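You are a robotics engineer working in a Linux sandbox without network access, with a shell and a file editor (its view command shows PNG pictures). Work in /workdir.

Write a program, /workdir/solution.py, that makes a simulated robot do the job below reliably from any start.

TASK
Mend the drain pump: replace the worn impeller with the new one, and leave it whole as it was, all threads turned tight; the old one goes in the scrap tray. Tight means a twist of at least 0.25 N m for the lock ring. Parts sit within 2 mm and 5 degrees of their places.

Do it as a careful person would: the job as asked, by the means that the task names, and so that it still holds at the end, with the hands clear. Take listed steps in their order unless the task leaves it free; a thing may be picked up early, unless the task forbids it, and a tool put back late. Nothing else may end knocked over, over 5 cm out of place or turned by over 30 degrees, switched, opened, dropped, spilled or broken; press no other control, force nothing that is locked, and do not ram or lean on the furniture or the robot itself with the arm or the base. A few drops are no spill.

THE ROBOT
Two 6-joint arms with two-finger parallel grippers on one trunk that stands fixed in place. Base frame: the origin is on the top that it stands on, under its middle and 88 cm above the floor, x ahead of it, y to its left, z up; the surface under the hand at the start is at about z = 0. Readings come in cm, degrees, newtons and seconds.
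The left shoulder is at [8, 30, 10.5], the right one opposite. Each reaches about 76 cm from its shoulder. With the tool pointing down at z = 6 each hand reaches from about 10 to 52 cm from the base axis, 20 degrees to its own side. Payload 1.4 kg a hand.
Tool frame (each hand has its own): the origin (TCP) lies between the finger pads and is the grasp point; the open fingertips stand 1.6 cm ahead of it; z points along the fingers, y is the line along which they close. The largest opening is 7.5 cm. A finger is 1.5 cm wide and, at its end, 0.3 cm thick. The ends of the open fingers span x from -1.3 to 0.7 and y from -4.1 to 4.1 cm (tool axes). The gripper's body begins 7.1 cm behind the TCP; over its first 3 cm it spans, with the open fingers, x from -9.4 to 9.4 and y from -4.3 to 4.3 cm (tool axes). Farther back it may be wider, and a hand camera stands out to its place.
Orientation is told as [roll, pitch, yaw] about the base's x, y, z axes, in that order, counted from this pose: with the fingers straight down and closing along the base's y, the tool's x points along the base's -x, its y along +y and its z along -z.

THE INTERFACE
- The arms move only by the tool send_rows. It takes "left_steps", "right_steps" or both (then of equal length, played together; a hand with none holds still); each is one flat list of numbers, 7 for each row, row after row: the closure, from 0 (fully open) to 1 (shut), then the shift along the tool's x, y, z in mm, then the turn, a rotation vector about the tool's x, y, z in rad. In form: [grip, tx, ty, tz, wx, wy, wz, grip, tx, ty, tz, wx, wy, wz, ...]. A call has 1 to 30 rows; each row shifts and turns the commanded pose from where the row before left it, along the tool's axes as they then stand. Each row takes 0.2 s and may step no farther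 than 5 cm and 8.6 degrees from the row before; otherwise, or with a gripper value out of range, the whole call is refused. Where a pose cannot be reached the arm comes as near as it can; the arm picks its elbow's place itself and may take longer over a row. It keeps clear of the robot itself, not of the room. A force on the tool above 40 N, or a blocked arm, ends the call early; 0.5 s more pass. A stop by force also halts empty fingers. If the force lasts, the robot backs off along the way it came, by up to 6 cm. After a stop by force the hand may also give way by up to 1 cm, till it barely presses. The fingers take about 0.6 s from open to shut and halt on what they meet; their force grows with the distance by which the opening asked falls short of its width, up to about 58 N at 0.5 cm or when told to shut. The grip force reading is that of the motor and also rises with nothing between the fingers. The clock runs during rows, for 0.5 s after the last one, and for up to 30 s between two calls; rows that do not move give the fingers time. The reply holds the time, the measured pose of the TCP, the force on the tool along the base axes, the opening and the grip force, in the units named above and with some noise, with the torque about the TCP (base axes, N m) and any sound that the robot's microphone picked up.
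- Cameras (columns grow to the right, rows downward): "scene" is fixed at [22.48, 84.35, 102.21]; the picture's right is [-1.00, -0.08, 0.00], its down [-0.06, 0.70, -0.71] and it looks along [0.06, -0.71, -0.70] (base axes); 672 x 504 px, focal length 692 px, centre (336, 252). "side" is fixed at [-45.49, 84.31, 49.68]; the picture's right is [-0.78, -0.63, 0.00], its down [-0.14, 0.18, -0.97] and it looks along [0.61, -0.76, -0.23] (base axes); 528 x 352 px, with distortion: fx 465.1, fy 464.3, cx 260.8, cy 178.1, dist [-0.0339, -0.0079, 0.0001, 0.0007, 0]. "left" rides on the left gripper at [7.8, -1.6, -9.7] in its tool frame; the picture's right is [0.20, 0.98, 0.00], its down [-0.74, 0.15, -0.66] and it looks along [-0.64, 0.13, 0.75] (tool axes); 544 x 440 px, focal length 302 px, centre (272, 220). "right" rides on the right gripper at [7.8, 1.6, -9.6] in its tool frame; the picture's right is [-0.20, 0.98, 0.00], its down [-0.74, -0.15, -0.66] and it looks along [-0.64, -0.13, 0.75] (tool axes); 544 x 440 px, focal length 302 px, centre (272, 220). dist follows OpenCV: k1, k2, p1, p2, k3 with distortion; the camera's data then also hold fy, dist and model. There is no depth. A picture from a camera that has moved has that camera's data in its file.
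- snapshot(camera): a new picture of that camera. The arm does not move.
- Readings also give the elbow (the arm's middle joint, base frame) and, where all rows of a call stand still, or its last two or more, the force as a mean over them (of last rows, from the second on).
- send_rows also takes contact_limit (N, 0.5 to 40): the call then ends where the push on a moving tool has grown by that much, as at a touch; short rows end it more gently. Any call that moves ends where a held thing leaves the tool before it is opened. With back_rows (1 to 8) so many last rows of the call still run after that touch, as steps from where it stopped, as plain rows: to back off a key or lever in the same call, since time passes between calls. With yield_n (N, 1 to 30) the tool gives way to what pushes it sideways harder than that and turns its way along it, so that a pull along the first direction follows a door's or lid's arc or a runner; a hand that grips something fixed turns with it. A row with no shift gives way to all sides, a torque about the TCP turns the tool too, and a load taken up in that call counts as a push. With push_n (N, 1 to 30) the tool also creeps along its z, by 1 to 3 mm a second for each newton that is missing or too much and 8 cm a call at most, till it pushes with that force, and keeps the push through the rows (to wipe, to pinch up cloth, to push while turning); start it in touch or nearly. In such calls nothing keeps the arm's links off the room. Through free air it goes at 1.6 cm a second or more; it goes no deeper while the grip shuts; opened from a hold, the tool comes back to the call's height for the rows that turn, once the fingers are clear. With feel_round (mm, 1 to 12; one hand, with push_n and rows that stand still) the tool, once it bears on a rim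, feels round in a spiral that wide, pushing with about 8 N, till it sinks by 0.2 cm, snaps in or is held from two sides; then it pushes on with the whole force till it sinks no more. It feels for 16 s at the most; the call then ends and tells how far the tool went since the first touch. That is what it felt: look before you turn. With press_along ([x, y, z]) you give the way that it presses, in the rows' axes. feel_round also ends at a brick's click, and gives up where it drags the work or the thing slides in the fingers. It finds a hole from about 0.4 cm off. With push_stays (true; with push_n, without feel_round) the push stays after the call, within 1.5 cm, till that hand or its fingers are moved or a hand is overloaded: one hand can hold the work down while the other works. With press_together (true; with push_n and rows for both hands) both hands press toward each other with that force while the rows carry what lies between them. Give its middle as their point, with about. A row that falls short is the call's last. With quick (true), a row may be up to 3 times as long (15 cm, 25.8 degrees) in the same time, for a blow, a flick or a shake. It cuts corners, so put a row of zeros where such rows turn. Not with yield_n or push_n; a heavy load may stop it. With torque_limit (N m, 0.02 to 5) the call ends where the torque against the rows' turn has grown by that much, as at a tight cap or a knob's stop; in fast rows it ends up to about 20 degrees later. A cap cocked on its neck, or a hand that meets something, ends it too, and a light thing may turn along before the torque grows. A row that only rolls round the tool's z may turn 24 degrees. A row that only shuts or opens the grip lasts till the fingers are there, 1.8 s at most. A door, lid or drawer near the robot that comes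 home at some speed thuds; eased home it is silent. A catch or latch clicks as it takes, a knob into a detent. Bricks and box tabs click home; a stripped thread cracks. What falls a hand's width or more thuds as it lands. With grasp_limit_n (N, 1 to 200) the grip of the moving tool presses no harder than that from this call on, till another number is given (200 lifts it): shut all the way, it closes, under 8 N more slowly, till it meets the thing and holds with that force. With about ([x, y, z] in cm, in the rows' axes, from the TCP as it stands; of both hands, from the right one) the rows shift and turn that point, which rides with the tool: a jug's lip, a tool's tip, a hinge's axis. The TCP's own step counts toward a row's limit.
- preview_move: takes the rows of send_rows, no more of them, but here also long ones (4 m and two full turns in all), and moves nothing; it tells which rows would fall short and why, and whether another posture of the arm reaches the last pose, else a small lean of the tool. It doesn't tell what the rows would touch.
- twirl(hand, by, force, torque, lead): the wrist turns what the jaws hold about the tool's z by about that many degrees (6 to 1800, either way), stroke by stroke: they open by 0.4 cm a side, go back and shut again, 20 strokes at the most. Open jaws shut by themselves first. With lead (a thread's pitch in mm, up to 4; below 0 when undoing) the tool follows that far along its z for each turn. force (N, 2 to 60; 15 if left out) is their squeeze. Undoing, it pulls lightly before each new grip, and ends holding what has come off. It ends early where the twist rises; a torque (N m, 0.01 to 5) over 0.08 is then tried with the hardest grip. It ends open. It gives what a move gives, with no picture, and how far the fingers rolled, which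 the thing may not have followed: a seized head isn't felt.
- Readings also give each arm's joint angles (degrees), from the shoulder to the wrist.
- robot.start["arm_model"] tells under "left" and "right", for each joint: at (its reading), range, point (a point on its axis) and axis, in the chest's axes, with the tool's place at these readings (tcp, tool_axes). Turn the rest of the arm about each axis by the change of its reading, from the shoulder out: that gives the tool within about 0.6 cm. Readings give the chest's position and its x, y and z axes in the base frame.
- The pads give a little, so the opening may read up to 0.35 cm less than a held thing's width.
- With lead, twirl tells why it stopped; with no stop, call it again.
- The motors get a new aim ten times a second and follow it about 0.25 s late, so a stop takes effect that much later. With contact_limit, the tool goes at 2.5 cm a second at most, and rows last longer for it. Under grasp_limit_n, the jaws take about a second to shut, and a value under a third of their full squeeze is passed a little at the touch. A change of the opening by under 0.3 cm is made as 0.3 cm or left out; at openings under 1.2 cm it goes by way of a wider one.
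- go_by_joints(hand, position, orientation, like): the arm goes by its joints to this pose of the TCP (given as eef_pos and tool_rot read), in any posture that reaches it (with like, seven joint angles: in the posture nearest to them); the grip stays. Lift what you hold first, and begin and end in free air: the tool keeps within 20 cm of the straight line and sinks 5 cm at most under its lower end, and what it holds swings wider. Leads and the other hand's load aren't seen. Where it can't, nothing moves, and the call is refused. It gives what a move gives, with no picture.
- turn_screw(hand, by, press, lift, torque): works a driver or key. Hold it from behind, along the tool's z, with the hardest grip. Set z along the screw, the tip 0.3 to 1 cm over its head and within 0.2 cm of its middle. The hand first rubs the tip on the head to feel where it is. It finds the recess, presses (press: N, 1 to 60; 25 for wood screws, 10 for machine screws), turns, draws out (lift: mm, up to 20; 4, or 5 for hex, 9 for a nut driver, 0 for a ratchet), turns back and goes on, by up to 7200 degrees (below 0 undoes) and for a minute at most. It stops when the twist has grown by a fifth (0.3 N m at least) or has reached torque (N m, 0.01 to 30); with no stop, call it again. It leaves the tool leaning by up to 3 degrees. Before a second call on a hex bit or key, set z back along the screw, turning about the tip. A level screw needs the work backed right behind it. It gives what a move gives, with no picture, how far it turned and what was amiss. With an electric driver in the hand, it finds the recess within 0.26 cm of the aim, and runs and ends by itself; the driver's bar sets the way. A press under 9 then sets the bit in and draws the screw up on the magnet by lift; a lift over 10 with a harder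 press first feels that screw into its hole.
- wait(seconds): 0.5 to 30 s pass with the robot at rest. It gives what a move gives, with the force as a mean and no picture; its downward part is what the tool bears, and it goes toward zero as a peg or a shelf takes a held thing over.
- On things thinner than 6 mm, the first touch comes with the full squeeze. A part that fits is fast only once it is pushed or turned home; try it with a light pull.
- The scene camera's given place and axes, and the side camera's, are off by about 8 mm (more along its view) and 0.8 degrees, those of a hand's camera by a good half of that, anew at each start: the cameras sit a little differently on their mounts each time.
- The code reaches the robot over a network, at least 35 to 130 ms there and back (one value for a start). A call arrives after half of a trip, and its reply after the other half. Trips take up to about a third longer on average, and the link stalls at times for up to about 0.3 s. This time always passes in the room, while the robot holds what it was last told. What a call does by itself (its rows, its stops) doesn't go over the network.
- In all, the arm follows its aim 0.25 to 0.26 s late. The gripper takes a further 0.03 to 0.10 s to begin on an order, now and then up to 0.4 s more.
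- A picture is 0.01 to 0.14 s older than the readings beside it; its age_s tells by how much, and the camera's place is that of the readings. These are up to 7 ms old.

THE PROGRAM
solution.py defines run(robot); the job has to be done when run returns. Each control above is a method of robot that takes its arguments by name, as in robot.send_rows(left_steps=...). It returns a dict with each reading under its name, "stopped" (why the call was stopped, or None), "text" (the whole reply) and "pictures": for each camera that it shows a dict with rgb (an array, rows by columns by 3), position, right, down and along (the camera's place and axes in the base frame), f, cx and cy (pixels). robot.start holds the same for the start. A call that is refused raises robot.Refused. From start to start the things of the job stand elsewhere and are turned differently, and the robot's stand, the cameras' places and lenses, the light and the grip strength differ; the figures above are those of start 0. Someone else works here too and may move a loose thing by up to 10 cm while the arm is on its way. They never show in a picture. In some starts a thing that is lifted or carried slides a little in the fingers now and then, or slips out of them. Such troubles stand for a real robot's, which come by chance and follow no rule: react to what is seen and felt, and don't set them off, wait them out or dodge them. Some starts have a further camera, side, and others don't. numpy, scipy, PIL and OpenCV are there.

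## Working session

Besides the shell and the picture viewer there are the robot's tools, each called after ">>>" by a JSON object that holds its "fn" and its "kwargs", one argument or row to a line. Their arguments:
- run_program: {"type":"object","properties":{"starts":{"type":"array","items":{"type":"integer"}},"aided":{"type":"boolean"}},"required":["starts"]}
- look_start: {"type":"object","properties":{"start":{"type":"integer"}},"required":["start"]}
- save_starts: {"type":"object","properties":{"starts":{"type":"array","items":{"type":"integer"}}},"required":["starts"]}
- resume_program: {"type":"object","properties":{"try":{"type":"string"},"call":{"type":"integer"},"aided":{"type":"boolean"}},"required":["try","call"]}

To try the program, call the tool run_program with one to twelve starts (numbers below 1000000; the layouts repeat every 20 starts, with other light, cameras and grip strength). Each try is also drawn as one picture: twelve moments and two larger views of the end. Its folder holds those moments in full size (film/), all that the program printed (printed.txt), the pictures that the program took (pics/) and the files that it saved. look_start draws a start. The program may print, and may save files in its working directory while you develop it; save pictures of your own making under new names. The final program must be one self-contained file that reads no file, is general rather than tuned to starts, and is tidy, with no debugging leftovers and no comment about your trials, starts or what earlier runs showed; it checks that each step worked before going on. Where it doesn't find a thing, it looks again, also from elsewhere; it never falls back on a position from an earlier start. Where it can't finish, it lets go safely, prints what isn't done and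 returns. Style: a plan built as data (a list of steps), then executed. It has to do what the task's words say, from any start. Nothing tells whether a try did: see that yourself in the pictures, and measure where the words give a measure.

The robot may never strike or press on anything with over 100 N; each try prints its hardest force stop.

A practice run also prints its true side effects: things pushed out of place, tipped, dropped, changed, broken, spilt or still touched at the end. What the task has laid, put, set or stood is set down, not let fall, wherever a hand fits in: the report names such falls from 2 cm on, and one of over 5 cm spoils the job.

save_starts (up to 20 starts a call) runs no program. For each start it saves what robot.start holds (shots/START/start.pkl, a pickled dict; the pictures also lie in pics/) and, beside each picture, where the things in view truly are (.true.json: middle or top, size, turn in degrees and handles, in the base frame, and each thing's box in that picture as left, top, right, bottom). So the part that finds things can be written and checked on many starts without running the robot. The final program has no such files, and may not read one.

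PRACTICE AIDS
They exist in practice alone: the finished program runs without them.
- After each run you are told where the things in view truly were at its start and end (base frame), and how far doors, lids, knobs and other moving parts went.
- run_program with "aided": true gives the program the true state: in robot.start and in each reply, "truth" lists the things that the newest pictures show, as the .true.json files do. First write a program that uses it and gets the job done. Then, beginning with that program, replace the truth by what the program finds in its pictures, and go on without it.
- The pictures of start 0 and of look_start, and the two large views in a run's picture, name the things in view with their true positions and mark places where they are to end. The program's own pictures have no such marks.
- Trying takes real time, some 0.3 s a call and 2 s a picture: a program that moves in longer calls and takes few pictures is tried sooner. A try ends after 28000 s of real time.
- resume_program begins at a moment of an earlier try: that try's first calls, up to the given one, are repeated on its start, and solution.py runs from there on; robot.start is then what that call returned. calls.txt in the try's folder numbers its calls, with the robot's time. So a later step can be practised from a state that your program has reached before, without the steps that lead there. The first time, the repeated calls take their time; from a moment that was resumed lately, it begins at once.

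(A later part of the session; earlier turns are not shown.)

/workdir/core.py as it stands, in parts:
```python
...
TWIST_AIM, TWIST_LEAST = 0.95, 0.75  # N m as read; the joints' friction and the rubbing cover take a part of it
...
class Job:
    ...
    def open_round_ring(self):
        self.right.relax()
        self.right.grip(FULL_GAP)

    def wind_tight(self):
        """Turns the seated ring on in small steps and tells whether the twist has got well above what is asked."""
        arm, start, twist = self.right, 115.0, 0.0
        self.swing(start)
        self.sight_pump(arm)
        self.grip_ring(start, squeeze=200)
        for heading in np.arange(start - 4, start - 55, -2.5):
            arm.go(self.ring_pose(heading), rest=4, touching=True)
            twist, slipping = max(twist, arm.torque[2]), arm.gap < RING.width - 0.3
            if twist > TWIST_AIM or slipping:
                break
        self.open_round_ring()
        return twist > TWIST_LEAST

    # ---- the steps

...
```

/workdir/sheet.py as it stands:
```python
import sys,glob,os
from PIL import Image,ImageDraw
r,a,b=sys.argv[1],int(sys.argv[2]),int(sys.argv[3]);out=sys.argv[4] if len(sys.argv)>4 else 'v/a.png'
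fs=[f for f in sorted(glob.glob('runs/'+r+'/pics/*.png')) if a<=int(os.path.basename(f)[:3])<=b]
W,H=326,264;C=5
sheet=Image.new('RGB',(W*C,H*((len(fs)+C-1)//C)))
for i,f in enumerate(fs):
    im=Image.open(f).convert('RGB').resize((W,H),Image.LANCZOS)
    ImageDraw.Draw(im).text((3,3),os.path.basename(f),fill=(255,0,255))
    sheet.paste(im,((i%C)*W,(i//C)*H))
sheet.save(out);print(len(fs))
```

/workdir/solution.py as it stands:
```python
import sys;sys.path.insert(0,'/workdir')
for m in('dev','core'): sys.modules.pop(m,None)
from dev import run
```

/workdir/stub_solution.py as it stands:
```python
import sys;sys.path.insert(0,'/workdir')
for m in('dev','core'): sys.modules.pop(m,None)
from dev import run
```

View /workdir/v/a.png

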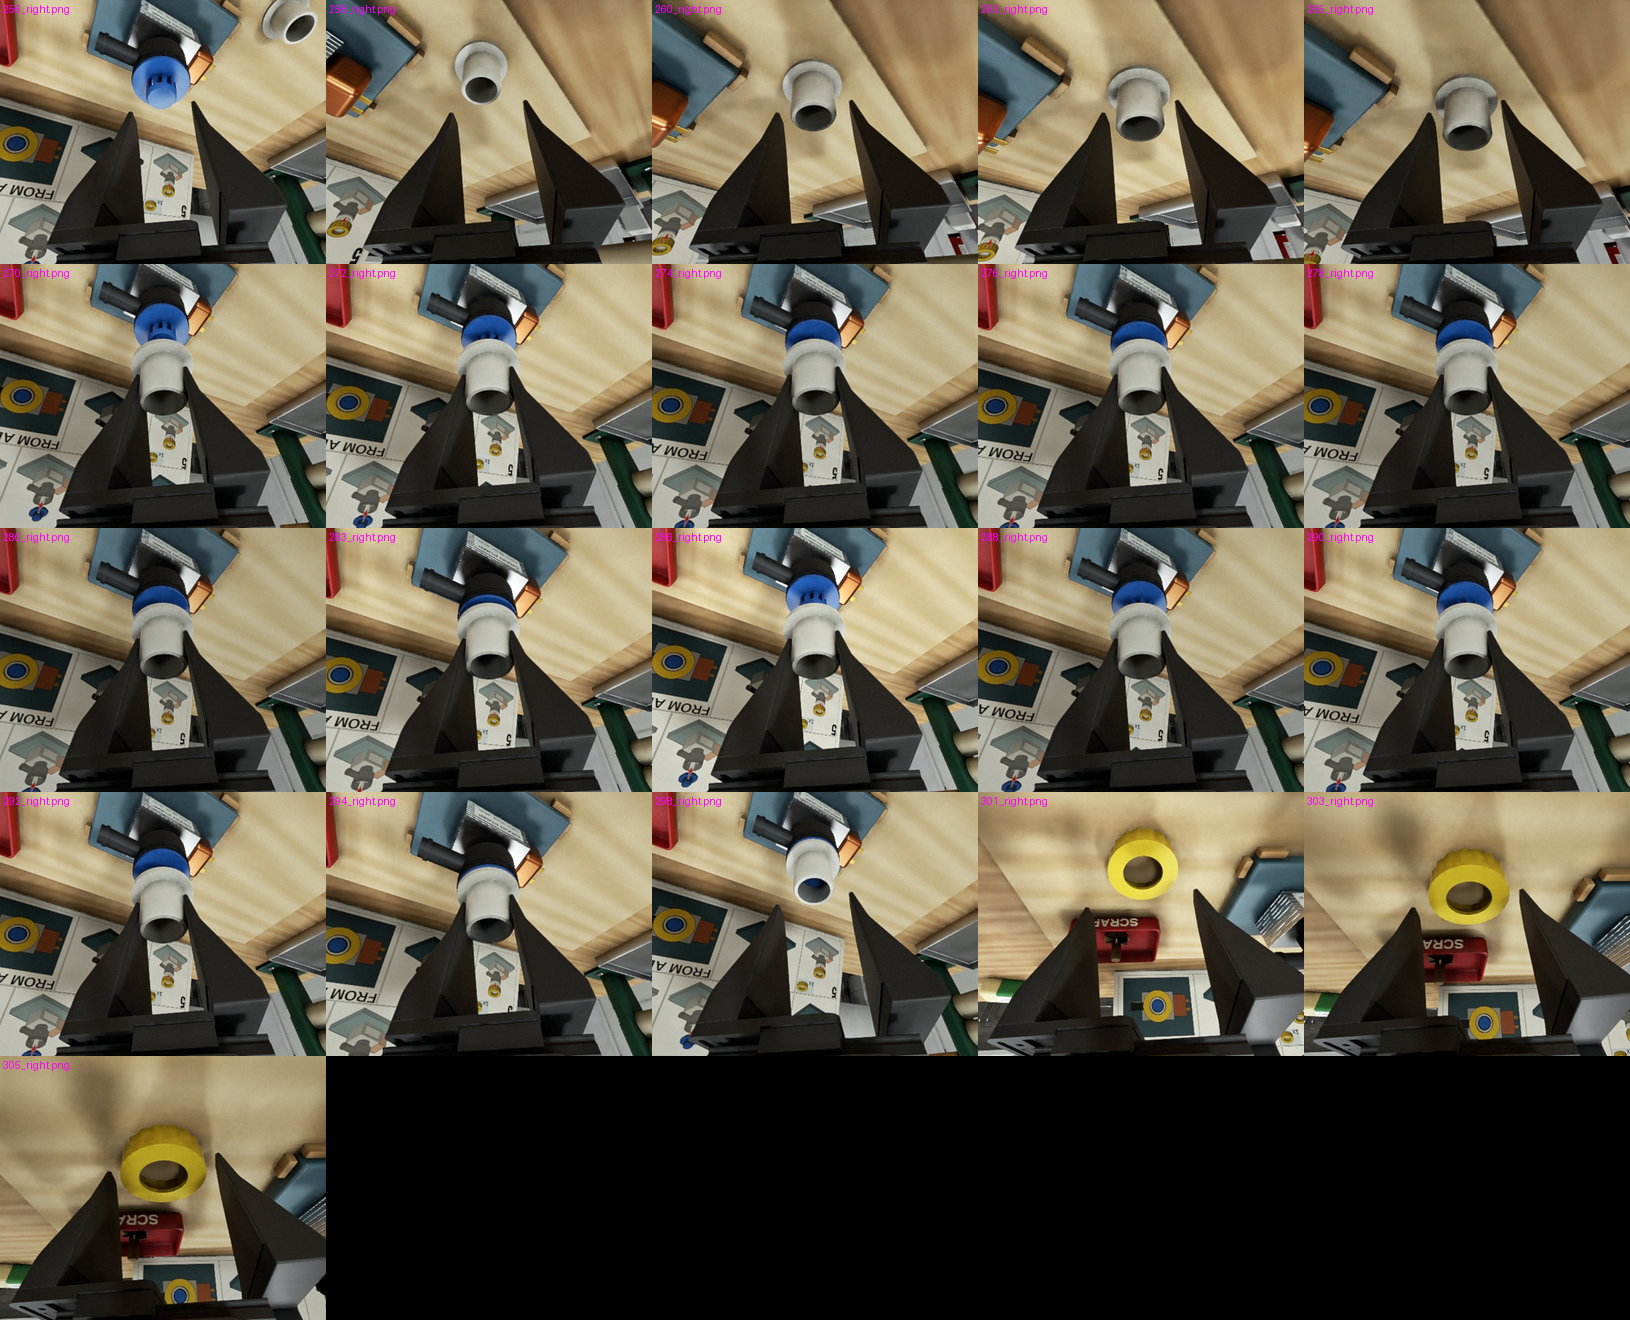

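View /workdir/v/b.png

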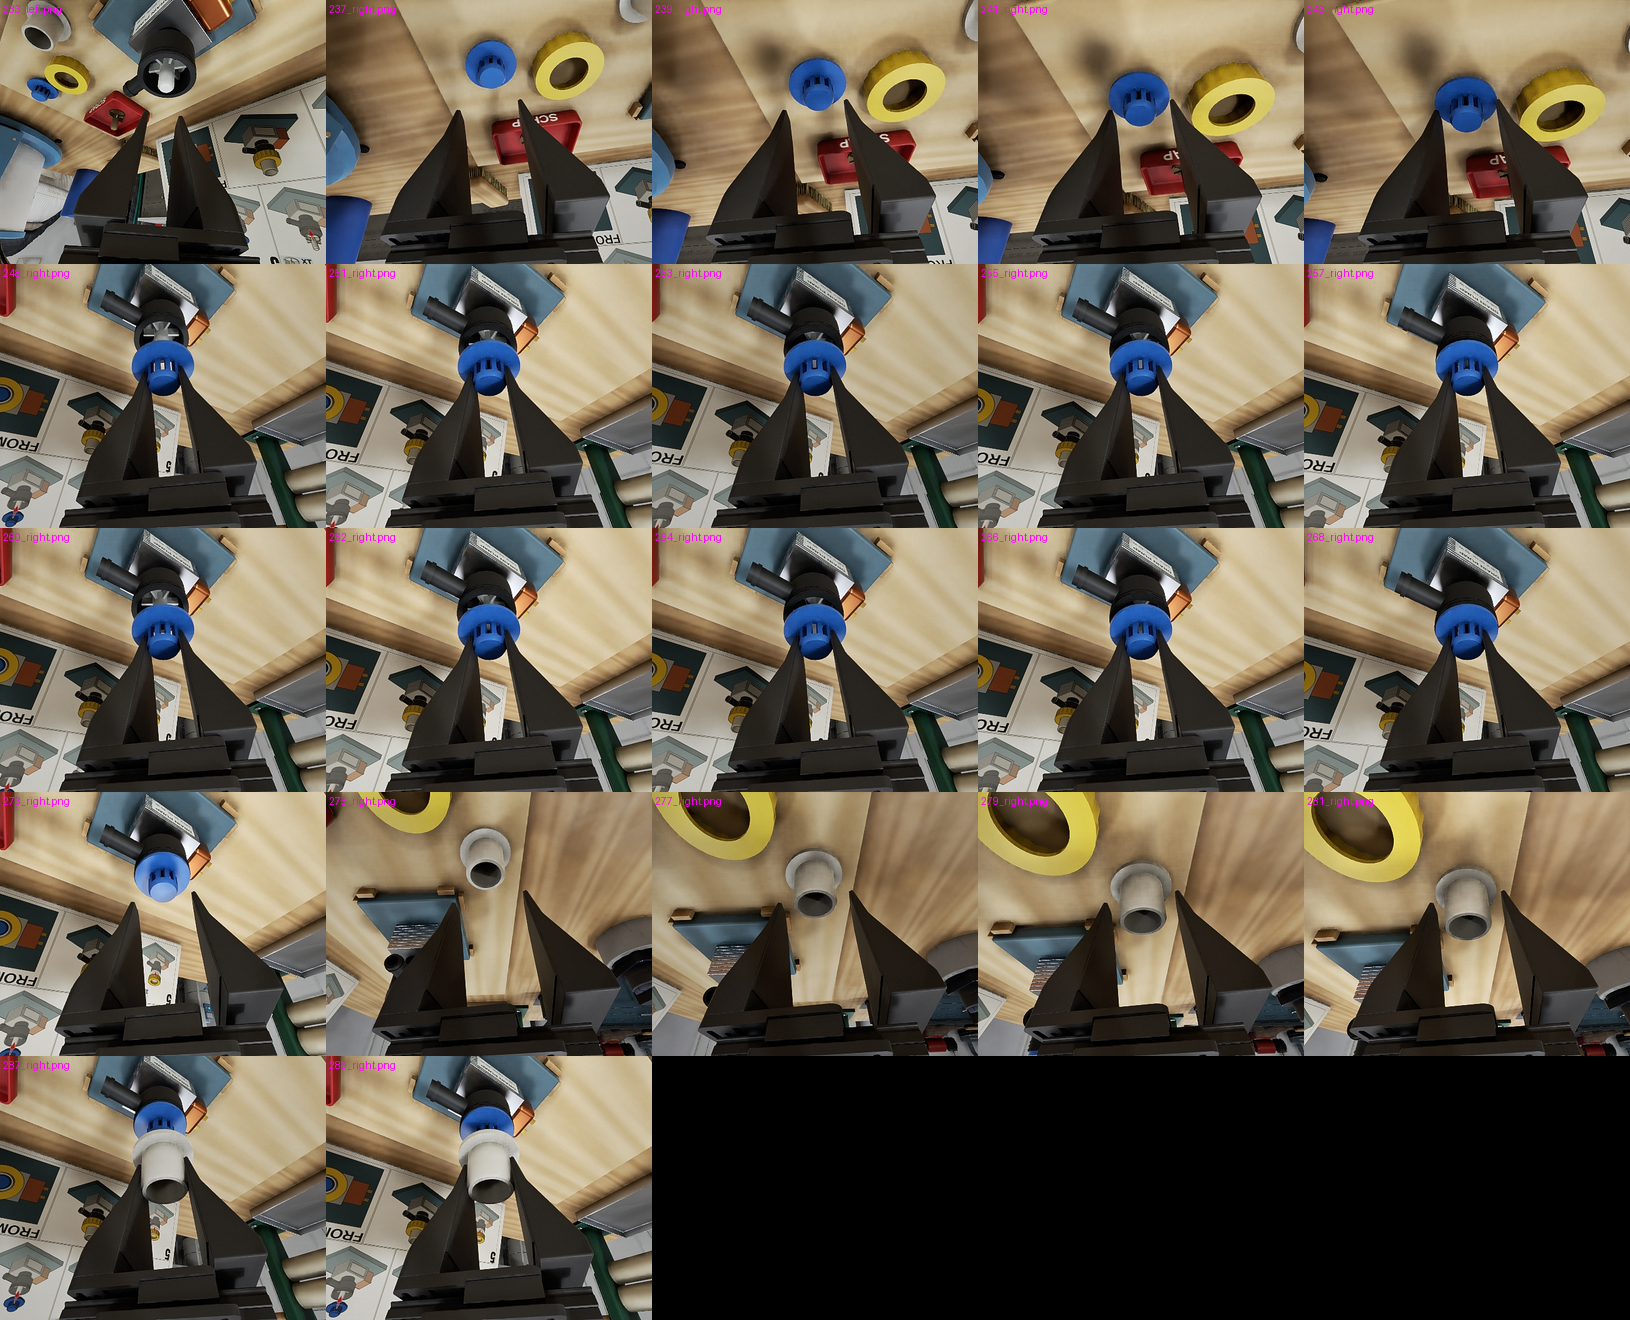

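```bash
cd /workdir && python - <<'E'
s=open('core.py').read()
old='''        self.open_round_ring()
        return twist > TWIST_LEAST
'''
new='''        self.open_round_ring()
        print(f"  the twist on the lock ring reads {twist:.2f} N m")
        return twist > TWIST_LEAST
'''
assert s.count(old)==1
open('core.py','w').write(s.replace(old,new))
E
cp core.py core_v9.py && cp core.py solution.py && echo '{}' > devcfg.json && diff final_v8.py solution.py
```

```text
1071a1072
>         print(f"  the twist on the lock ring reads {twist:.2f} N m")
```

>>> {"fn": "run_program", "kwargs": {
  "starts": [50087,51088,52090,53091,54092,55093,56094,57095,58096,59097]
}}

```text
start 50087: the program ran to its end; ended at 601 s after 388 calls; force stops 0; side effects: none; picture: runs/051_start50087/film.png
truly, at the start (base frame, cm): coin trap middle [32.0, -5.0, 11.6], turned -90.0 degrees; inlet cover middle [32.0, -5.0, 13.0], turned -90.0 degrees; new impeller middle [33.0, 18.1, 2.7], turned 30.0 degrees; lock ring middle [32.0, -5.0, 11.0], turned -90.0 degrees; scrap top [39.0, -25.0, 1.3], turned -90.0 degrees; scrap tray middle [39.0, -25.0, 2.0], turned -90.0 degrees; wringer crank middle [34.5, 47.0, 14.5], turned to 0.0 degrees (shut 0.0, open 360.0); scrubbing brush middle [55.0, -35.0, 2.0], turned -165.0 degrees; wringer top roller middle [33.0, 47.0, 19.9], turned to -0.0 degrees (shut 0.0, open 360.0); crank washer crank middle [25.0, -41.0, 21.9], turned to -0.0 degrees (shut 0.0, open 360.0); drain pump middle [32.0, -5.0, 5.9], turned -90.0 degrees; pump leaflet middle [56.9, -7.0, 14.3], turned -90.0 degrees; pump board middle [33.0, -5.0, 1.0], turned -90.0 degrees; soap bar middle [58.0, -49.0, 1.7], turned -110.0 degrees;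 crank washer middle [25.0, -62.2, 12.0], turned 90.0 degrees
truly, at the end (base frame, cm): coin trap middle [32.1, -5.0, 11.6], turned -92.0 degrees; inlet cover middle [32.1, -4.9, 13.0], turned -94.0 degrees; new impeller middle [32.0, -4.9, 10.3], turned -31.0 degrees; lock ring middle [32.0, -4.9, 11.0], turned -66.0 degrees; worn impeller middle [38.8, -25.2, 3.1], turned -127.0 degrees; scrap top [39.0, -25.0, 1.3], turned -90.0 degrees; crank washer crank middle [25.0, -41.0, 21.9], turned to -0.0 degrees (shut 0.0, open 360.0); wringer top roller middle [33.0, 47.0, 19.9], turned to -0.0 degrees (shut 0.0, open 360.0); wringer crank middle [34.5, 47.0, 14.5], turned to 0.0 degrees (shut 0.0, open 360.0); scrap tray middle [39.0, -25.0, 2.0], turned -90.0 degrees; drain pump middle [32.0, -4.9, 5.9], turned -91.0 degrees; pump board middle [33.0, -5.0, 1.0], turned -90.0 degrees; scrubbing brush middle [55.0, -35.0, 2.0], turned -165.0 degrees; pump leaflet middle [56.9, -7.0, 14.3], turned -90.0 degrees; crank washer middle [25.0, -62.2, 12.0], turned 90.0 degrees; soap bar middle [58.0, -49.0, 1.7], turned -110.0 degrees
truly, parts that move: wringer crank turns from 0 (shut) to 360 (open) degrees: 0 at the start, 0 to 0 on the way, 0 at the end; wringer top roller turns from 0 (shut) to 360 (open) degrees: -0 at the start, -0 to -0 on the way, -0 at the end; crank washer crank turns from 0 (shut) to 360 (open) degrees: -0 at the start, -0 to -0 on the way, -0 at the end
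find the pump
find the scrap tray
measure the left hand against the pump
find the new impeller
undo the lock ring
set the lock ring aside
set the inlet cover aside
set the coin trap aside
put the worn impeller in the scrap tray
fit the new impeller
fit the coin trap
fit the inlet cover
put the lock ring on
turn the lock ring tight
  the twist on the lock ring reads 0.10 N m
  the twist on the lock ring reads 1.04 N m
see that the worn impeller lies in the scrap tray
clear the hands
The pump is mended.

start 51088: the program ran to its end; ended at 575 s after 368 calls; force stops 0; side effects: none; picture: runs/051_start51088/film.png
truly, at the start (base frame, cm): coin trap middle [27.0, -5.0, 11.6], turned -90.0 degrees; inlet cover middle [27.0, -5.0, 13.0], turned -90.0 degrees; new impeller middle [29.1, 16.5, 2.7], turned -153.0 degrees; lock ring middle [27.0, -5.0, 11.0], turned -90.0 degrees; scrap top [34.0, -25.0, 1.3], turned -90.0 degrees; scrap tray middle [34.0, -25.0, 2.0], turned -90.0 degrees; scrubbing brush middle [50.0, -35.0, 2.0], turned -165.0 degrees; wringer crank middle [29.5, 47.0, 14.5], turned to 0.0 degrees (shut 0.0, open 360.0); wringer top roller middle [28.0, 47.0, 19.9], turned to -0.0 degrees (shut 0.0, open 360.0); crank washer crank middle [20.0, -41.0, 21.9], turned to -0.0 degrees (shut 0.0, open 360.0); soap bar middle [53.0, -49.0, 1.7], turned -110.0 degrees; pump leaflet middle [52.7, -6.0, 14.3], turned -89.0 degrees; drain pump middle [27.0, -5.0, 5.9], turned -90.0 degrees; pump board middle [28.0, -5.0, 1.0], turned -90.0 degrees; crank washer middle [20.0, -62.2, 12.0], turned 90.0 degrees; crank washer paddle middle [20.0, -63.0, 5.2], turned to -0.0 degrees (shut 0.0, open 360.0)
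truly, at the end (base frame, cm): coin trap middle [27.0, -5.0, 11.6], turned 142.0 degrees; inlet cover middle [27.0, -4.9, 13.0], turned -108.0 degrees; new impeller middle [27.0, -5.0, 10.3], turned 147.0 degrees; lock ring middle [27.0, -5.0, 11.0], turned -86.0 degrees; worn impeller middle [33.9, -25.1, 3.1], turned -131.0 degrees; scrap top [34.0, -25.0, 1.3], turned -90.0 degrees; crank washer crank middle [20.0, -41.0, 21.9], turned to -0.0 degrees (shut 0.0, open 360.0); wringer top roller middle [28.0, 47.0, 19.9], turned to -0.0 degrees (shut 0.0, open 360.0); wringer crank middle [29.5, 47.0, 14.5], turned to 0.0 degrees (shut 0.0, open 360.0); scrap tray middle [34.0, -25.0, 2.0], turned -90.0 degrees; drain pump middle [27.0, -5.0, 5.9], turned -90.0 degrees; pump board middle [28.0, -5.0, 1.0], turned -90.0 degrees; scrubbing brush middle [50.0, -35.0, 2.0], turned -165.0 degrees; pump leaflet middle [52.7, -6.0, 14.3], turned -89.0 degrees; crank washer middle [20.0, -62.2, 12.0], turned 90.0 degrees; crank washer paddle middle [20.0, -63.0, 5.2], turned to -0.0 degrees (shut 0.0, open 360.0)
truly, parts that move: wringer crank turns from 0 (shut) to 360 (open) degrees: 0 at the start, 0 to 0 on the way, 0 at the end; wringer top roller turns from 0 (shut) to 360 (open) degrees: -0 at the start, -0 to -0 on the way, -0 at the end; crank washer crank turns from 0 (shut) to 360 (open) degrees: -0 at the start, -0 to -0 on the way, -0 at the end; crank washer paddle turns from 0 (shut) to 360 (open) degrees: -0 at the start, -0 to -0 on the way, -0 at the end
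find the pump
find the scrap tray
measure the left hand against the pump
find the new impeller
undo the lock ring
set the lock ring aside
set the inlet cover aside
set the coin trap aside
put the worn impeller in the scrap tray
fit the new impeller
fit the coin trap
fit the inlet cover
put the lock ring on
turn the lock ring tight
  the twist on the lock ring reads 0.96 N m
see that the worn impeller lies in the scrap tray
clear the hands
The pump is mended.

start 52090: the program ran to its end; ended at 561 s after 375 calls; force stops 0; side effects: none; picture: runs/051_start52090/film.png
truly, at the start (base frame, cm): coin trap middle [32.0, -5.0, 11.6], turned -90.0 degrees; inlet cover middle [32.0, -5.0, 13.0], turned -90.0 degrees; new impeller middle [28.5, 7.7, 2.7], turned 100.0 degrees; lock ring middle [32.0, -5.0, 11.0], turned -90.0 degrees; scrap top [39.0, -25.0, 1.3], turned -90.0 degrees; scrap tray middle [39.0, -25.0, 2.0], turned -90.0 degrees; wringer crank middle [34.5, 47.0, 14.5], turned to 0.0 degrees (shut 0.0, open 360.0); scrubbing brush middle [55.0, -35.0, 2.0], turned -165.0 degrees; wringer top roller middle [33.0, 47.0, 19.9], turned to -0.0 degrees (shut 0.0, open 360.0); crank washer crank middle [25.0, -41.0, 21.9], turned to -0.0 degrees (shut 0.0, open 360.0); drain pump middle [32.0, -5.0, 5.9], turned -90.0 degrees; pump board middle [33.0, -5.0, 1.0], turned -90.0 degrees; soap bar middle [58.0, -49.0, 1.7], turned -110.0 degrees; pump leaflet middle [59.5, -6.1, 14.3], turned -91.0 degrees; crank washer middle [25.0, -62.2, 12.0], turned 90.0 degrees
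truly, at the end (base frame, cm): coin trap middle [32.0, -4.9, 11.6], turned -92.0 degrees; inlet cover middle [32.0, -4.9, 13.0], turned -153.0 degrees; new impeller middle [32.0, -4.9, 10.3], turned 90.0 degrees; lock ring middle [32.0, -4.9, 11.0], turned -58.0 degrees; worn impeller middle [38.9, -25.2, 3.1], turned -125.0 degrees; scrap top [39.0, -25.0, 1.3], turned -90.0 degrees; crank washer crank middle [25.0, -41.0, 21.9], turned to -0.0 degrees (shut 0.0, open 360.0); wringer top roller middle [33.0, 47.0, 19.9], turned to -0.0 degrees (shut 0.0, open 360.0); wringer crank middle [34.5, 47.0, 14.5], turned to 0.0 degrees (shut 0.0, open 360.0); scrap tray middle [39.0, -25.0, 2.0], turned -90.0 degrees; drain pump middle [32.0, -4.9, 5.9], turned -91.0 degrees; pump board middle [33.0, -5.0, 1.0], turned -90.0 degrees; scrubbing brush middle [55.0, -35.0, 2.0], turned -165.0 degrees; crank washer middle [25.0, -62.2, 12.0], turned 90.0 degrees; pump leaflet middle [59.5, -6.1, 14.3], turned -91.0 degrees; soap bar middle [58.0, -49.0, 1.7], turned -110.0 degrees
truly, parts that move: wringer crank turns from 0 (shut) to 360 (open) degrees: 0 at the start, 0 to 0 on the way, 0 at the end; wringer top roller turns from 0 (shut) to 360 (open) degrees: -0 at the start, -0 to -0 on the way, -0 at the end; crank washer crank turns from 0 (shut) to 360 (open) degrees: -0 at the start, -0 to -0 on the way, -0 at the end
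find the pump
find the scrap tray
measure the left hand against the pump
find the new impeller
undo the lock ring
set the lock ring aside
set the inlet cover aside
set the coin trap aside
put the worn impeller in the scrap tray
fit the new impeller
fit the coin trap
fit the inlet cover
put the lock ring on
turn the lock ring tight
  the twist on the lock ring reads 1.05 N m
see that the worn impeller lies in the scrap tray
clear the hands
The pump is mended.

start 53091: the program ran to its end; ended at 550 s after 357 calls; force stops 0; side effects: none; picture: runs/051_start53091/film.png
truly, at the start (base frame, cm): coin trap middle [27.0, -5.0, 11.6], turned -90.0 degrees; inlet cover middle [27.0, -5.0, 13.0], turned -90.0 degrees; new impeller middle [27.9, 18.8, 2.7], turned -156.0 degrees; lock ring middle [27.0, -5.0, 11.0], turned -90.0 degrees; scrap top [34.0, -25.0, 1.3], turned -90.0 degrees; scrap tray middle [34.0, -25.0, 2.0], turned -90.0 degrees; pump leaflet middle [53.0, -7.8, 14.3], turned -88.0 degrees; scrubbing brush middle [50.0, -35.0, 2.0], turned -165.0 degrees; wringer crank middle [29.5, 47.0, 14.5], turned to 0.0 degrees (shut 0.0, open 360.0); wringer top roller middle [28.0, 47.0, 19.9], turned to -0.0 degrees (shut 0.0, open 360.0); drain pump middle [27.0, -5.0, 5.9], turned -90.0 degrees; pump board middle [28.0, -5.0, 1.0], turned -90.0 degrees; island cupboard drawer middle [41.2, 27.0, -14.3], slid to 0.0 (shut 0.0, open 42.0); crank washer crank middle [20.0, -41.0, 21.9], turned to -0.0 degrees (shut 0.0, open 360.0); soap bar middle [53.0, -49.0, 1.7], turned -110.0 degrees; crank washer middle [20.0, -62.2, 12.0], turned 90.0 degrees
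truly, at the end (base frame, cm): coin trap middle [26.9, -5.0, 11.6], turned -91.0 degrees; inlet cover middle [26.9, -5.0, 13.0], turned -91.0 degrees; new impeller middle [27.0, -5.0, 10.3], turned 139.0 degrees; lock ring middle [27.0, -5.0, 11.0], turned -57.0 degrees; worn impeller middle [33.9, -25.2, 3.1], turned -131.0 degrees; scrap top [34.0, -25.0, 1.3], turned -90.0 degrees; crank washer crank middle [20.0, -41.0, 21.9], turned to -0.0 degrees (shut 0.0, open 360.0); wringer top roller middle [28.0, 47.0, 19.9], turned to -0.0 degrees (shut 0.0, open 360.0); wringer crank middle [29.5, 47.0, 14.5], turned to 0.0 degrees (shut 0.0, open 360.0); scrap tray middle [34.0, -25.0, 2.0], turned -90.0 degrees; drain pump middle [27.0, -5.0, 5.9], turned -91.0 degrees; pump board middle [28.0, -5.0, 1.0], turned -90.0 degrees; scrubbing brush middle [50.0, -35.0, 2.0], turned -165.0 degrees; pump leaflet middle [53.0, -7.8, 14.3], turned -88.0 degrees; island cupboard drawer middle [41.2, 27.0, -14.3], slid to 0.0 (shut 0.0, open 42.0); crank washer middle [20.0, -62.2, 12.0], turned 90.0 degrees
truly, parts that move: wringer crank turns from 0 (shut) to 360 (open) degrees: 0 at the start, 0 to 0 on the way, 0 at the end; wringer top roller turns from 0 (shut) to 360 (open) degrees: -0 at the start, -0 to -0 on the way, -0 at the end; island cupboard drawer slides from 0 (shut) to 420 (open) mm: 0 at the start, 0 to 0 on the way, 0 at the end; crank washer crank turns from 0 (shut) to 360 (open) degrees: -0 at the start, -0 to -0 on the way, -0 at the end
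find the pump
find the scrap tray
measure the left hand against the pump
find the new impeller
undo the lock ring
set the lock ring aside
set the inlet cover aside
set the coin trap aside
put the worn impeller in the scrap tray
fit the new impeller
fit the coin trap
fit the inlet cover
put the lock ring on
turn the lock ring tight
  the twist on the lock ring reads 1.05 N m
see that the worn impeller lies in the scrap tray
clear the hands
The pump is mended.

start 54092: the program ran to its end; ended at 564 s after 358 calls; force stops 0; side effects: none; picture: runs/051_start54092/film.png
truly, at the start (base frame, cm): coin trap middle [32.0, -5.0, 11.6], turned -90.0 degrees; inlet cover middle [32.0, -5.0, 13.0], turned -90.0 degrees; new impeller middle [32.2, 9.6, 2.7], turned -112.0 degrees; lock ring middle [32.0, -5.0, 11.0], turned -90.0 degrees; scrap top [39.0, -25.0, 1.3], turned -90.0 degrees; scrap tray middle [39.0, -25.0, 2.0], turned -90.0 degrees; wringer crank middle [34.5, 47.0, 14.5], turned to 0.0 degrees (shut 0.0, open 360.0); scrubbing brush middle [55.0, -35.0, 2.0], turned -165.0 degrees; wringer top roller middle [33.0, 47.0, 19.9], turned to -0.0 degrees (shut 0.0, open 360.0); crank washer crank middle [25.0, -41.0, 21.9], turned to -0.0 degrees (shut 0.0, open 360.0); drain pump middle [32.0, -5.0, 5.9], turned -90.0 degrees; pump board middle [33.0, -5.0, 1.0], turned -90.0 degrees; soap bar middle [58.0, -49.0, 1.7], turned -110.0 degrees; pump leaflet middle [60.1, -5.9, 14.3], turned -89.0 degrees; drawer unit top drawer middle [46.2, -47.0, -14.3], slid to 0.0 (shut 0.0, open 42.0); crank washer middle [25.0, -62.2, 12.0], turned 90.0 degrees
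truly, at the end (base frame, cm): coin trap middle [31.9, -4.9, 11.6], turned -96.0 degrees; inlet cover middle [31.9, -4.9, 13.0], turned -90.0 degrees; new impeller middle [32.0, -4.9, 10.3], turned -128.0 degrees; lock ring middle [32.0, -4.9, 11.0], turned -45.0 degrees; worn impeller middle [38.9, -25.1, 3.1], turned -124.0 degrees; scrap top [39.0, -25.0, 1.3], turned -90.0 degrees; crank washer crank middle [25.0, -41.0, 21.9], turned to -0.0 degrees (shut 0.0, open 360.0); wringer top roller middle [33.0, 47.0, 19.9], turned to -0.0 degrees (shut 0.0, open 360.0); wringer crank middle [34.5, 47.0, 14.5], turned to 0.0 degrees (shut 0.0, open 360.0); scrap tray middle [39.0, -25.0, 2.0], turned -90.0 degrees; drain pump middle [32.0, -4.9, 5.9], turned -91.0 degrees; pump board middle [33.0, -5.0, 1.0], turned -90.0 degrees; scrubbing brush middle [55.0, -35.0, 2.0], turned -165.0 degrees; crank washer middle [25.0, -62.2, 12.0], turned 90.0 degrees; pump leaflet middle [60.1, -5.9, 14.3], turned -89.0 degrees; crank washer paddle middle [25.0, -63.0, 5.2], turned to -0.0 degrees (shut 0.0, open 360.0)
truly, parts that move: wringer crank turns from 0 (shut) to 360 (open) degrees: 0 at the start, 0 to 0 on the way, 0 at the end; wringer top roller turns from 0 (shut) to 360 (open) degrees: -0 at the start, -0 to -0 on the way, -0 at the end; crank washer crank turns from 0 (shut) to 360 (open) degrees: -0 at the start, -0 to -0 on the way, -0 at the end; drawer unit top drawer slides from 0 (shut) to 420 (open) mm: 0 at the start, 0 to 0 on the way, 0 at the end; crank washer paddle turns from 0 (shut) to 360 (open) degrees: -0 at the start, -0 to -0 on the way, -0 at the end
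find the pump
find the scrap tray
measure the left hand against the pump
find the new impeller
undo the lock ring
set the lock ring aside
set the inlet cover aside
set the coin trap aside
put the worn impeller in the scrap tray
fit the new impeller
fit the coin trap
fit the inlet cover
put the lock ring on
turn the lock ring tight
  the twist on the lock ring reads 1.00 N m
see that the worn impeller lies in the scrap tray
clear the hands
The pump is mended.

start 55093: the program ran to its end; ended at 629 s after 402 calls; force stops 0; side effects: none; picture: runs/051_start55093/film.png
truly, at the start (base frame, cm): inlet cover middle [32.0, -5.0, 13.0], turned -90.0 degrees; new impeller middle [28.9, 12.3, 2.7], turned 143.0 degrees; lock ring middle [32.0, -5.0, 11.0], turned -90.0 degrees; scrap top [39.0, -25.0, 1.3], turned -90.0 degrees; scrap tray middle [39.0, -25.0, 2.0], turned -90.0 degrees; wringer crank middle [34.5, 47.0, 14.5], turned to 0.0 degrees (shut 0.0, open 360.0); scrubbing brush middle [55.0, -35.0, 2.0], turned -165.0 degrees; wringer top roller middle [33.0, 47.0, 19.9], turned to -0.0 degrees (shut 0.0, open 360.0); crank washer crank middle [25.0, -41.0, 21.9], turned to -0.0 degrees (shut 0.0, open 360.0); island cupboard drawer middle [46.2, 27.0, -14.3], slid to 0.0 (shut 0.0, open 42.0); drain pump middle [32.0, -5.0, 5.9], turned -90.0 degrees; pump board middle [33.0, -5.0, 1.0], turned -90.0 degrees; soap bar middle [58.0, -49.0, 1.7], turned -110.0 degrees; pump leaflet middle [58.3, -6.3, 14.3], turned -93.0 degrees; crank washer middle [25.0, -62.2, 12.0], turned 90.0 degrees
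truly, at the end (base frame, cm): inlet cover middle [32.0, -4.9, 13.0], turned -93.0 degrees; new impeller middle [32.0, -4.9, 10.3], turned 125.0 degrees; lock ring middle [32.0, -4.9, 11.0], turned 3.0 degrees; worn impeller middle [38.9, -25.2, 3.1], turned -125.0 degrees; scrap top [39.0, -25.0, 1.3], turned -90.0 degrees; crank washer crank middle [25.0, -41.0, 21.9], turned to -0.0 degrees (shut 0.0, open 360.0); wringer top roller middle [33.0, 47.0, 19.9], turned to -0.0 degrees (shut 0.0, open 360.0); wringer crank middle [34.5, 47.0, 14.5], turned to 0.0 degrees (shut 0.0, open 360.0); scrap tray middle [39.0, -25.0, 2.0], turned -90.0 degrees; drain pump middle [32.0, -4.9, 5.9], turned -91.0 degrees; pump board middle [33.0, -5.0, 1.0], turned -90.0 degrees; scrubbing brush middle [55.0, -35.0, 2.0], turned -165.0 degrees; crank washer middle [25.0, -62.2, 12.0], turned 90.0 degrees; pump leaflet middle [58.3, -6.3, 14.3], turned -93.0 degrees; island cupboard drawer middle [46.2, 27.0, -14.3], slid to 0.0 (shut 0.0, open 42.0)
truly, parts that move: wringer crank turns from 0 (shut) to 360 (open) degrees: 0 at the start, 0 to 0 on the way, 0 at the end; wringer top roller turns from 0 (shut) to 360 (open) degrees: -0 at the start, -0 to -0 on the way, -0 at the end; crank washer crank turns from 0 (shut) to 360 (open) degrees: -0 at the start, -0 to -0 on the way, -0 at the end; island cupboard drawer slides from 0 (shut) to 420 (open) mm: 0 at the start, 0 to 0 on the way, 0 at the end
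find the pump
find the scrap tray
measure the left hand against the pump
find the new impeller
undo the lock ring
set the lock ring aside
set the inlet cover aside
set the coin trap aside
put the worn impeller in the scrap tray
fit the new impeller
  the new impeller does not go home
  the new impeller does not go home
fit the coin trap
fit the inlet cover
put the lock ring on
turn the lock ring tight
  the twist on the lock ring reads 0.12 N m
  the twist on the lock ring reads 1.09 N m
see that the worn impeller lies in the scrap tray
clear the hands
The pump is mended.

start 56094: the program ran to its end; ended at 377 s after 220 calls; force stops 0; side effects: none; picture: runs/051_start56094/film.png
truly, at the start (base frame, cm): inlet cover middle [32.0, -5.0, 13.0], turned -90.0 degrees; new impeller middle [33.1, 19.3, 2.7], turned -179.0 degrees; lock ring middle [32.0, -5.0, 11.0], turned -90.0 degrees; scrap top [39.0, -25.0, 1.3], turned -90.0 degrees; scrap tray middle [39.0, -25.0, 2.0], turned -90.0 degrees; wringer crank middle [34.5, 47.0, 14.5], turned to 0.0 degrees (shut 0.0, open 360.0); scrubbing brush middle [55.0, -35.0, 2.0], turned -165.0 degrees; wringer top roller middle [33.0, 47.0, 19.9], turned to -0.0 degrees (shut 0.0, open 360.0); crank washer crank middle [25.0, -41.0, 21.9], turned to -0.0 degrees (shut 0.0, open 360.0); island cupboard drawer middle [46.2, 27.0, -14.3], slid to 0.0 (shut 0.0, open 42.0); drain pump middle [32.0, -5.0, 5.9], turned -90.0 degrees; pump board middle [33.0, -5.0, 1.0], turned -90.0 degrees; soap bar middle [58.0, -49.0, 1.7], turned -110.0 degrees; pump leaflet middle [57.0, -5.0, 14.3], turned -90.0 degrees; crank washer middle [25.0, -62.2, 12.0], turned 90.0 degrees
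truly, at the end (base frame, cm): coin trap middle [23.0, 7.0, 2.2], turned -99.0 degrees; inlet cover middle [23.1, -15.9, 2.7], turned -94.0 degrees; new impeller middle [33.1, 19.3, 2.7], turned -179.0 degrees; lock ring middle [26.9, -22.9, 1.9], turned -71.0 degrees; worn impeller middle [39.0, -25.1, 3.1], turned -124.0 degrees; scrap top [39.0, -25.0, 1.3], turned -90.0 degrees; crank washer crank middle [25.0, -41.0, 21.9], turned to -0.0 degrees (shut 0.0, open 360.0); wringer top roller middle [33.0, 47.0, 19.9], turned to -0.0 degrees (shut 0.0, open 360.0); wringer crank middle [34.5, 47.0, 14.5], turned to 0.0 degrees (shut 0.0, open 360.0); scrap tray middle [39.0, -25.0, 2.0], turned -90.0 degrees; drain pump middle [32.0, -5.0, 5.9], turned -90.0 degrees; pump board middle [33.0, -5.0, 1.0], turned -90.0 degrees; scrubbing brush middle [55.0, -35.0, 2.0], turned -165.0 degrees; pump leaflet middle [57.0, -5.0, 14.3], turned -90.0 degrees; crank washer middle [25.0, -62.2, 12.0], turned 90.0 degrees; island cupboard drawer middle [46.2, 27.0, -14.3], slid to 0.0 (shut 0.0, open 42.0)
truly, parts that move: wringer crank turns from 0 (shut) to 360 (open) degrees: 0 at the start, 0 to 0 on the way, 0 at the end; wringer top roller turns from 0 (shut) to 360 (open) degrees: -0 at the start, -0 to -0 on the way, -0 at the end; crank washer crank turns from 0 (shut) to 360 (open) degrees: -0 at the start, -0 to -0 on the way, -0 at the end; island cupboard drawer slides from 0 (shut) to 420 (open) mm: 0 at the start, 0 to 0 on the way, 0 at the end
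find the pump
find the scrap tray
measure the left hand against the pump
find the new impeller
undo the lock ring
set the lock ring aside
set the inlet cover aside
set the coin trap aside
put the worn impeller in the scrap tray
fit the new impeller
  the new impeller is not where it was
  the new impeller is not where it was
  the new impeller is not where it was
  the new impeller is not where it was
  the new impeller is not where it was
Not done: fit the new impeller; fit the coin trap; fit the inlet cover; put the lock ring on; turn the lock ring tight; see that the worn impeller lies in the scrap tray; clear the hands

start 57095: the program ran to its end; ended at 673 s after 427 calls; force stops 0; side effects: none; picture: runs/051_start57095/film.png
truly, at the start (base frame, cm): coin trap middle [32.0, -5.0, 11.6], turned -90.0 degrees; inlet cover middle [32.0, -5.0, 13.0], turned -90.0 degrees; new impeller middle [33.8, 17.7, 2.7], turned 36.0 degrees; lock ring middle [32.0, -5.0, 11.0], turned -90.0 degrees; scrap top [39.0, -25.0, 1.3], turned -90.0 degrees; scrap tray middle [39.0, -25.0, 2.0], turned -90.0 degrees; wringer crank middle [34.5, 47.0, 14.5], turned to 0.0 degrees (shut 0.0, open 360.0); scrubbing brush middle [55.0, -35.0, 2.0], turned -165.0 degrees; wringer top roller middle [33.0, 47.0, 19.9], turned to -0.0 degrees (shut 0.0, open 360.0); crank washer crank middle [25.0, -41.0, 21.9], turned to -0.0 degrees (shut 0.0, open 360.0); drain pump middle [32.0, -5.0, 5.9], turned -90.0 degrees; pump board middle [33.0, -5.0, 1.0], turned -90.0 degrees; soap bar middle [58.0, -49.0, 1.7], turned -110.0 degrees; pump leaflet middle [59.7, -7.5, 14.3], turned -88.0 degrees; crank washer middle [25.0, -62.2, 12.0], turned 90.0 degrees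; crank washer paddle middle [25.0, -63.0, 5.2], turned to -0.0 degrees (shut 0.0, open 360.0)
truly, at the end (base frame, cm): coin trap middle [32.0, -5.0, 11.6], turned -84.0 degrees; inlet cover middle [31.9, -5.0, 13.0], turned -87.0 degrees; new impeller middle [31.9, -5.0, 10.3], turned -22.0 degrees; lock ring middle [31.9, -5.0, 11.0], turned -67.0 degrees; worn impeller middle [39.0, -25.2, 3.1], turned -126.0 degrees; scrap top [39.0, -25.0, 1.3], turned -90.0 degrees; crank washer crank middle [25.0, -41.0, 21.9], turned to -0.0 degrees (shut 0.0, open 360.0); wringer top roller middle [33.0, 47.0, 19.9], turned to -0.0 degrees (shut 0.0, open 360.0); wringer crank middle [34.5, 47.0, 14.5], turned to 0.0 degrees (shut 0.0, open 360.0); scrap tray middle [39.0, -25.0, 2.0], turned -90.0 degrees; drain pump middle [31.9, -5.0, 5.9], turned -90.0 degrees; pump board middle [33.0, -5.0, 1.0], turned -90.0 degrees; scrubbing brush middle [55.0, -35.0, 2.0], turned -165.0 degrees; crank washer middle [25.0, -62.2, 12.0], turned 90.0 degrees; pump leaflet middle [59.7, -7.5, 14.3], turned -88.0 degrees; crank washer paddle middle [25.0, -63.0, 5.2], turned to -0.0 degrees (shut 0.0, open 360.0)
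truly, parts that move: wringer crank turns from 0 (shut) to 360 (open) degrees: 0 at the start, 0 to 0 on the way, 0 at the end; wringer top roller turns from 0 (shut) to 360 (open) degrees: -0 at the start, -0 to -0 on the way, -0 at the end; crank washer crank turns from 0 (shut) to 360 (open) degrees: -0 at the start, -0 to -0 on the way, -0 at the end; crank washer paddle turns from 0 (shut) to 360 (open) degrees: -0 at the start, -0 to -0 on the way, -0 at the end
find the pump
find the scrap tray
measure the left hand against the pump
find the new impeller
undo the lock ring
set the lock ring aside
set the inlet cover aside
set the coin trap aside
put the worn impeller in the scrap tray
fit the new impeller
fit the coin trap
fit the inlet cover
put the lock ring on
turn the lock ring tight
  the twist on the lock ring reads 0.11 N m
  the twist on the lock ring reads 0.10 N m
  the twist on the lock ring reads 1.07 N m
see that the worn impeller lies in the scrap tray
clear the hands
The pump is mended.

start 58096: the program ran to its end; ended at 631 s after 400 calls; force stops 0; side effects: none; picture: runs/051_start58096/film.png
truly, at the start (base frame, cm): coin trap middle [32.0, -5.0, 11.6], turned -90.0 degrees; inlet cover middle [32.0, -5.0, 13.0], turned -90.0 degrees; new impeller middle [34.6, 13.4, 2.7], turned 41.0 degrees; lock ring middle [32.0, -5.0, 11.0], turned -90.0 degrees; scrap top [39.0, -25.0, 1.3], turned -90.0 degrees; scrap tray middle [39.0, -25.0, 2.0], turned -90.0 degrees; wringer crank middle [34.5, 47.0, 14.5], turned to 0.0 degrees (shut 0.0, open 360.0); scrubbing brush middle [55.0, -35.0, 2.0], turned -165.0 degrees; wringer top roller middle [33.0, 47.0, 19.9], turned to -0.0 degrees (shut 0.0, open 360.0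); crank washer crank middle [25.0, -41.0, 21.9], turned to -0.0 degrees (shut 0.0, open 360.0); drain pump middle [32.0, -5.0, 5.9], turned -90.0 degrees; pump board middle [33.0, -5.0, 1.0], turned -90.0 degrees; soap bar middle [58.0, -49.0, 1.7], turned -110.0 degrees; pump leaflet middle [58.1, -5.5, 14.3], turned -90.0 degrees; crank washer middle [25.0, -62.2, 12.0], turned 90.0 degrees; crank washer paddle middle [25.0, -63.0, 5.2], turned to -0.0 degrees (shut 0.0, open 360.0)
truly, at the end (base frame, cm): coin trap middle [32.0, -4.9, 11.6], turned -166.0 degrees; inlet cover middle [32.0, -4.9, 13.0], turned -76.0 degrees; new impeller middle [32.0, -5.0, 10.3], turned 17.0 degrees; lock ring middle [32.0, -5.0, 11.0], turned -88.0 degrees; worn impeller middle [39.0, -25.1, 3.1], turned -124.0 degrees; scrap top [39.0, -25.0, 1.3], turned -90.0 degrees; crank washer crank middle [25.0, -41.0, 21.9], turned to -0.0 degrees (shut 0.0, open 360.0); wringer top roller middle [33.0, 47.0, 19.9], turned to -0.0 degrees (shut 0.0, open 360.0); wringer crank middle [34.5, 47.0, 14.5], turned to 0.0 degrees (shut 0.0, open 360.0); scrap tray middle [39.0, -25.0, 2.0], turned -90.0 degrees; drain pump middle [32.0, -5.0, 5.9], turned -91.0 degrees; pump board middle [33.0, -5.0, 1.0], turned -90.0 degrees; scrubbing brush middle [55.0, -35.0, 2.0], turned -165.0 degrees; pump leaflet middle [58.1, -5.5, 14.3], turned -90.0 degrees; crank washer middle [25.0, -62.2, 12.0], turned 90.0 degrees; crank washer paddle middle [25.0, -63.0, 5.2], turned to -0.0 degrees (shut 0.0, open 360.0)
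truly, parts that move: wringer crank turns from 0 (shut) to 360 (open) degrees: 0 at the start, 0 to 0 on the way, 0 at the end; wringer top roller turns from 0 (shut) to 360 (open) degrees: -0 at the start, -0 to -0 on the way, -0 at the end; crank washer crank turns from 0 (shut) to 360 (open) degrees: -0 at the start, -0 to -0 on the way, -0 at the end; crank washer paddle turns from 0 (shut) to 360 (open) degrees: -0 at the start, -0 to -0 on the way, -0 at the end
find the pump
find the scrap tray
measure the left hand against the pump
find the new impeller
undo the lock ring
set the lock ring aside
set the inlet cover aside
set the coin trap aside
put the worn impeller in the scrap tray
fit the new impeller
fit the coin trap
fit the inlet cover
put the lock ring on
turn the lock ring tight
  the twist on the lock ring reads 0.12 N m
  the twist on the lock ring reads 0.99 N m
see that the worn impeller lies in the scrap tray
clear the hands
The pump is mended.

start 59097: the program ran to its end; ended at 563 s after 365 calls; force stops 0; side effects: none; picture: runs/051_start59097/film.png
truly, at the start (base frame, cm): coin trap middle [32.0, -5.0, 11.6], turned -90.0 degrees; inlet cover middle [32.0, -5.0, 13.0], turned -90.0 degrees; new impeller middle [30.8, 16.3, 2.7], turned -110.0 degrees; lock ring middle [32.0, -5.0, 11.0], turned -90.0 degrees; scrap top [39.0, -25.0, 1.3], turned -90.0 degrees; scrap tray middle [39.0, -25.0, 2.0], turned -90.0 degrees; wringer crank middle [34.5, 47.0, 14.5], turned to 0.0 degrees (shut 0.0, open 360.0); scrubbing brush middle [55.0, -35.0, 2.0], turned -165.0 degrees; wringer top roller middle [33.0, 47.0, 19.9], turned to -0.0 degrees (shut 0.0, open 360.0); crank washer crank middle [25.0, -41.0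, 21.9], turned to -0.0 degrees (shut 0.0, open 360.0); drain pump middle [32.0, -5.0, 5.9], turned -90.0 degrees; pump board middle [33.0, -5.0, 1.0], turned -90.0 degrees; pump leaflet middle [58.3, -7.8, 14.3], turned -92.0 degrees; soap bar middle [58.0, -49.0, 1.7], turned -110.0 degrees; crank washer middle [25.0, -62.2, 12.0], turned 90.0 degrees
truly, at the end (base frame, cm): coin trap middle [31.9, -5.0, 11.6], turned -92.0 degrees; inlet cover middle [31.9, -5.0, 13.0], turned -94.0 degrees; new impeller middle [32.0, -5.0, 10.3], turned -162.0 degrees; lock ring middle [32.0, -5.0, 11.0], turned -95.0 degrees; worn impeller middle [38.8, -25.3, 3.1], turned -125.0 degrees; scrap top [39.0, -25.0, 1.3], turned -90.0 degrees; crank washer crank middle [25.0, -41.0, 21.9], turned to -0.0 degrees (shut 0.0, open 360.0); wringer top roller middle [33.0, 47.0, 19.9], turned to -0.0 degrees (shut 0.0, open 360.0); wringer crank middle [34.5, 47.0, 14.5], turned to 0.0 degrees (shut 0.0, open 360.0); scrap tray middle [39.0, -25.0, 2.0], turned -90.0 degrees; drain pump middle [32.0, -5.0, 5.9], turned -91.0 degrees; pump board middle [33.0, -5.0, 1.0], turned -90.0 degrees; scrubbing brush middle [55.0, -35.0, 2.0], turned -165.0 degrees; pump leaflet middle [58.3, -7.8, 14.3], turned -92.0 degrees; crank washer middle [25.0, -62.2, 12.0], turned 90.0 degrees
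truly, parts that move: wringer crank turns from 0 (shut) to 360 (open) degrees: 0 at the start, 0 to 0 on the way, 0 at the end; wringer top roller turns from 0 (shut) to 360 (open) degrees: -0 at the start, -0 to -0 on the way, -0 at the end; crank washer crank turns from 0 (shut) to 360 (open) degrees: -0 at the start, -0 to -0 on the way, -0 at the end
find the pump
find the scrap tray
measure the left hand against the pump
find the new impeller
undo the lock ring
set the lock ring aside
set the inlet cover aside
set the coin trap aside
put the worn impeller in the scrap tray
fit the new impeller
fit the coin trap
fit the inlet cover
put the lock ring on
turn the lock ring tight
  the twist on the lock ring reads 0.98 N m
see that the worn impeller lies in the scrap tray
clear the hands
The pump is mended.
```

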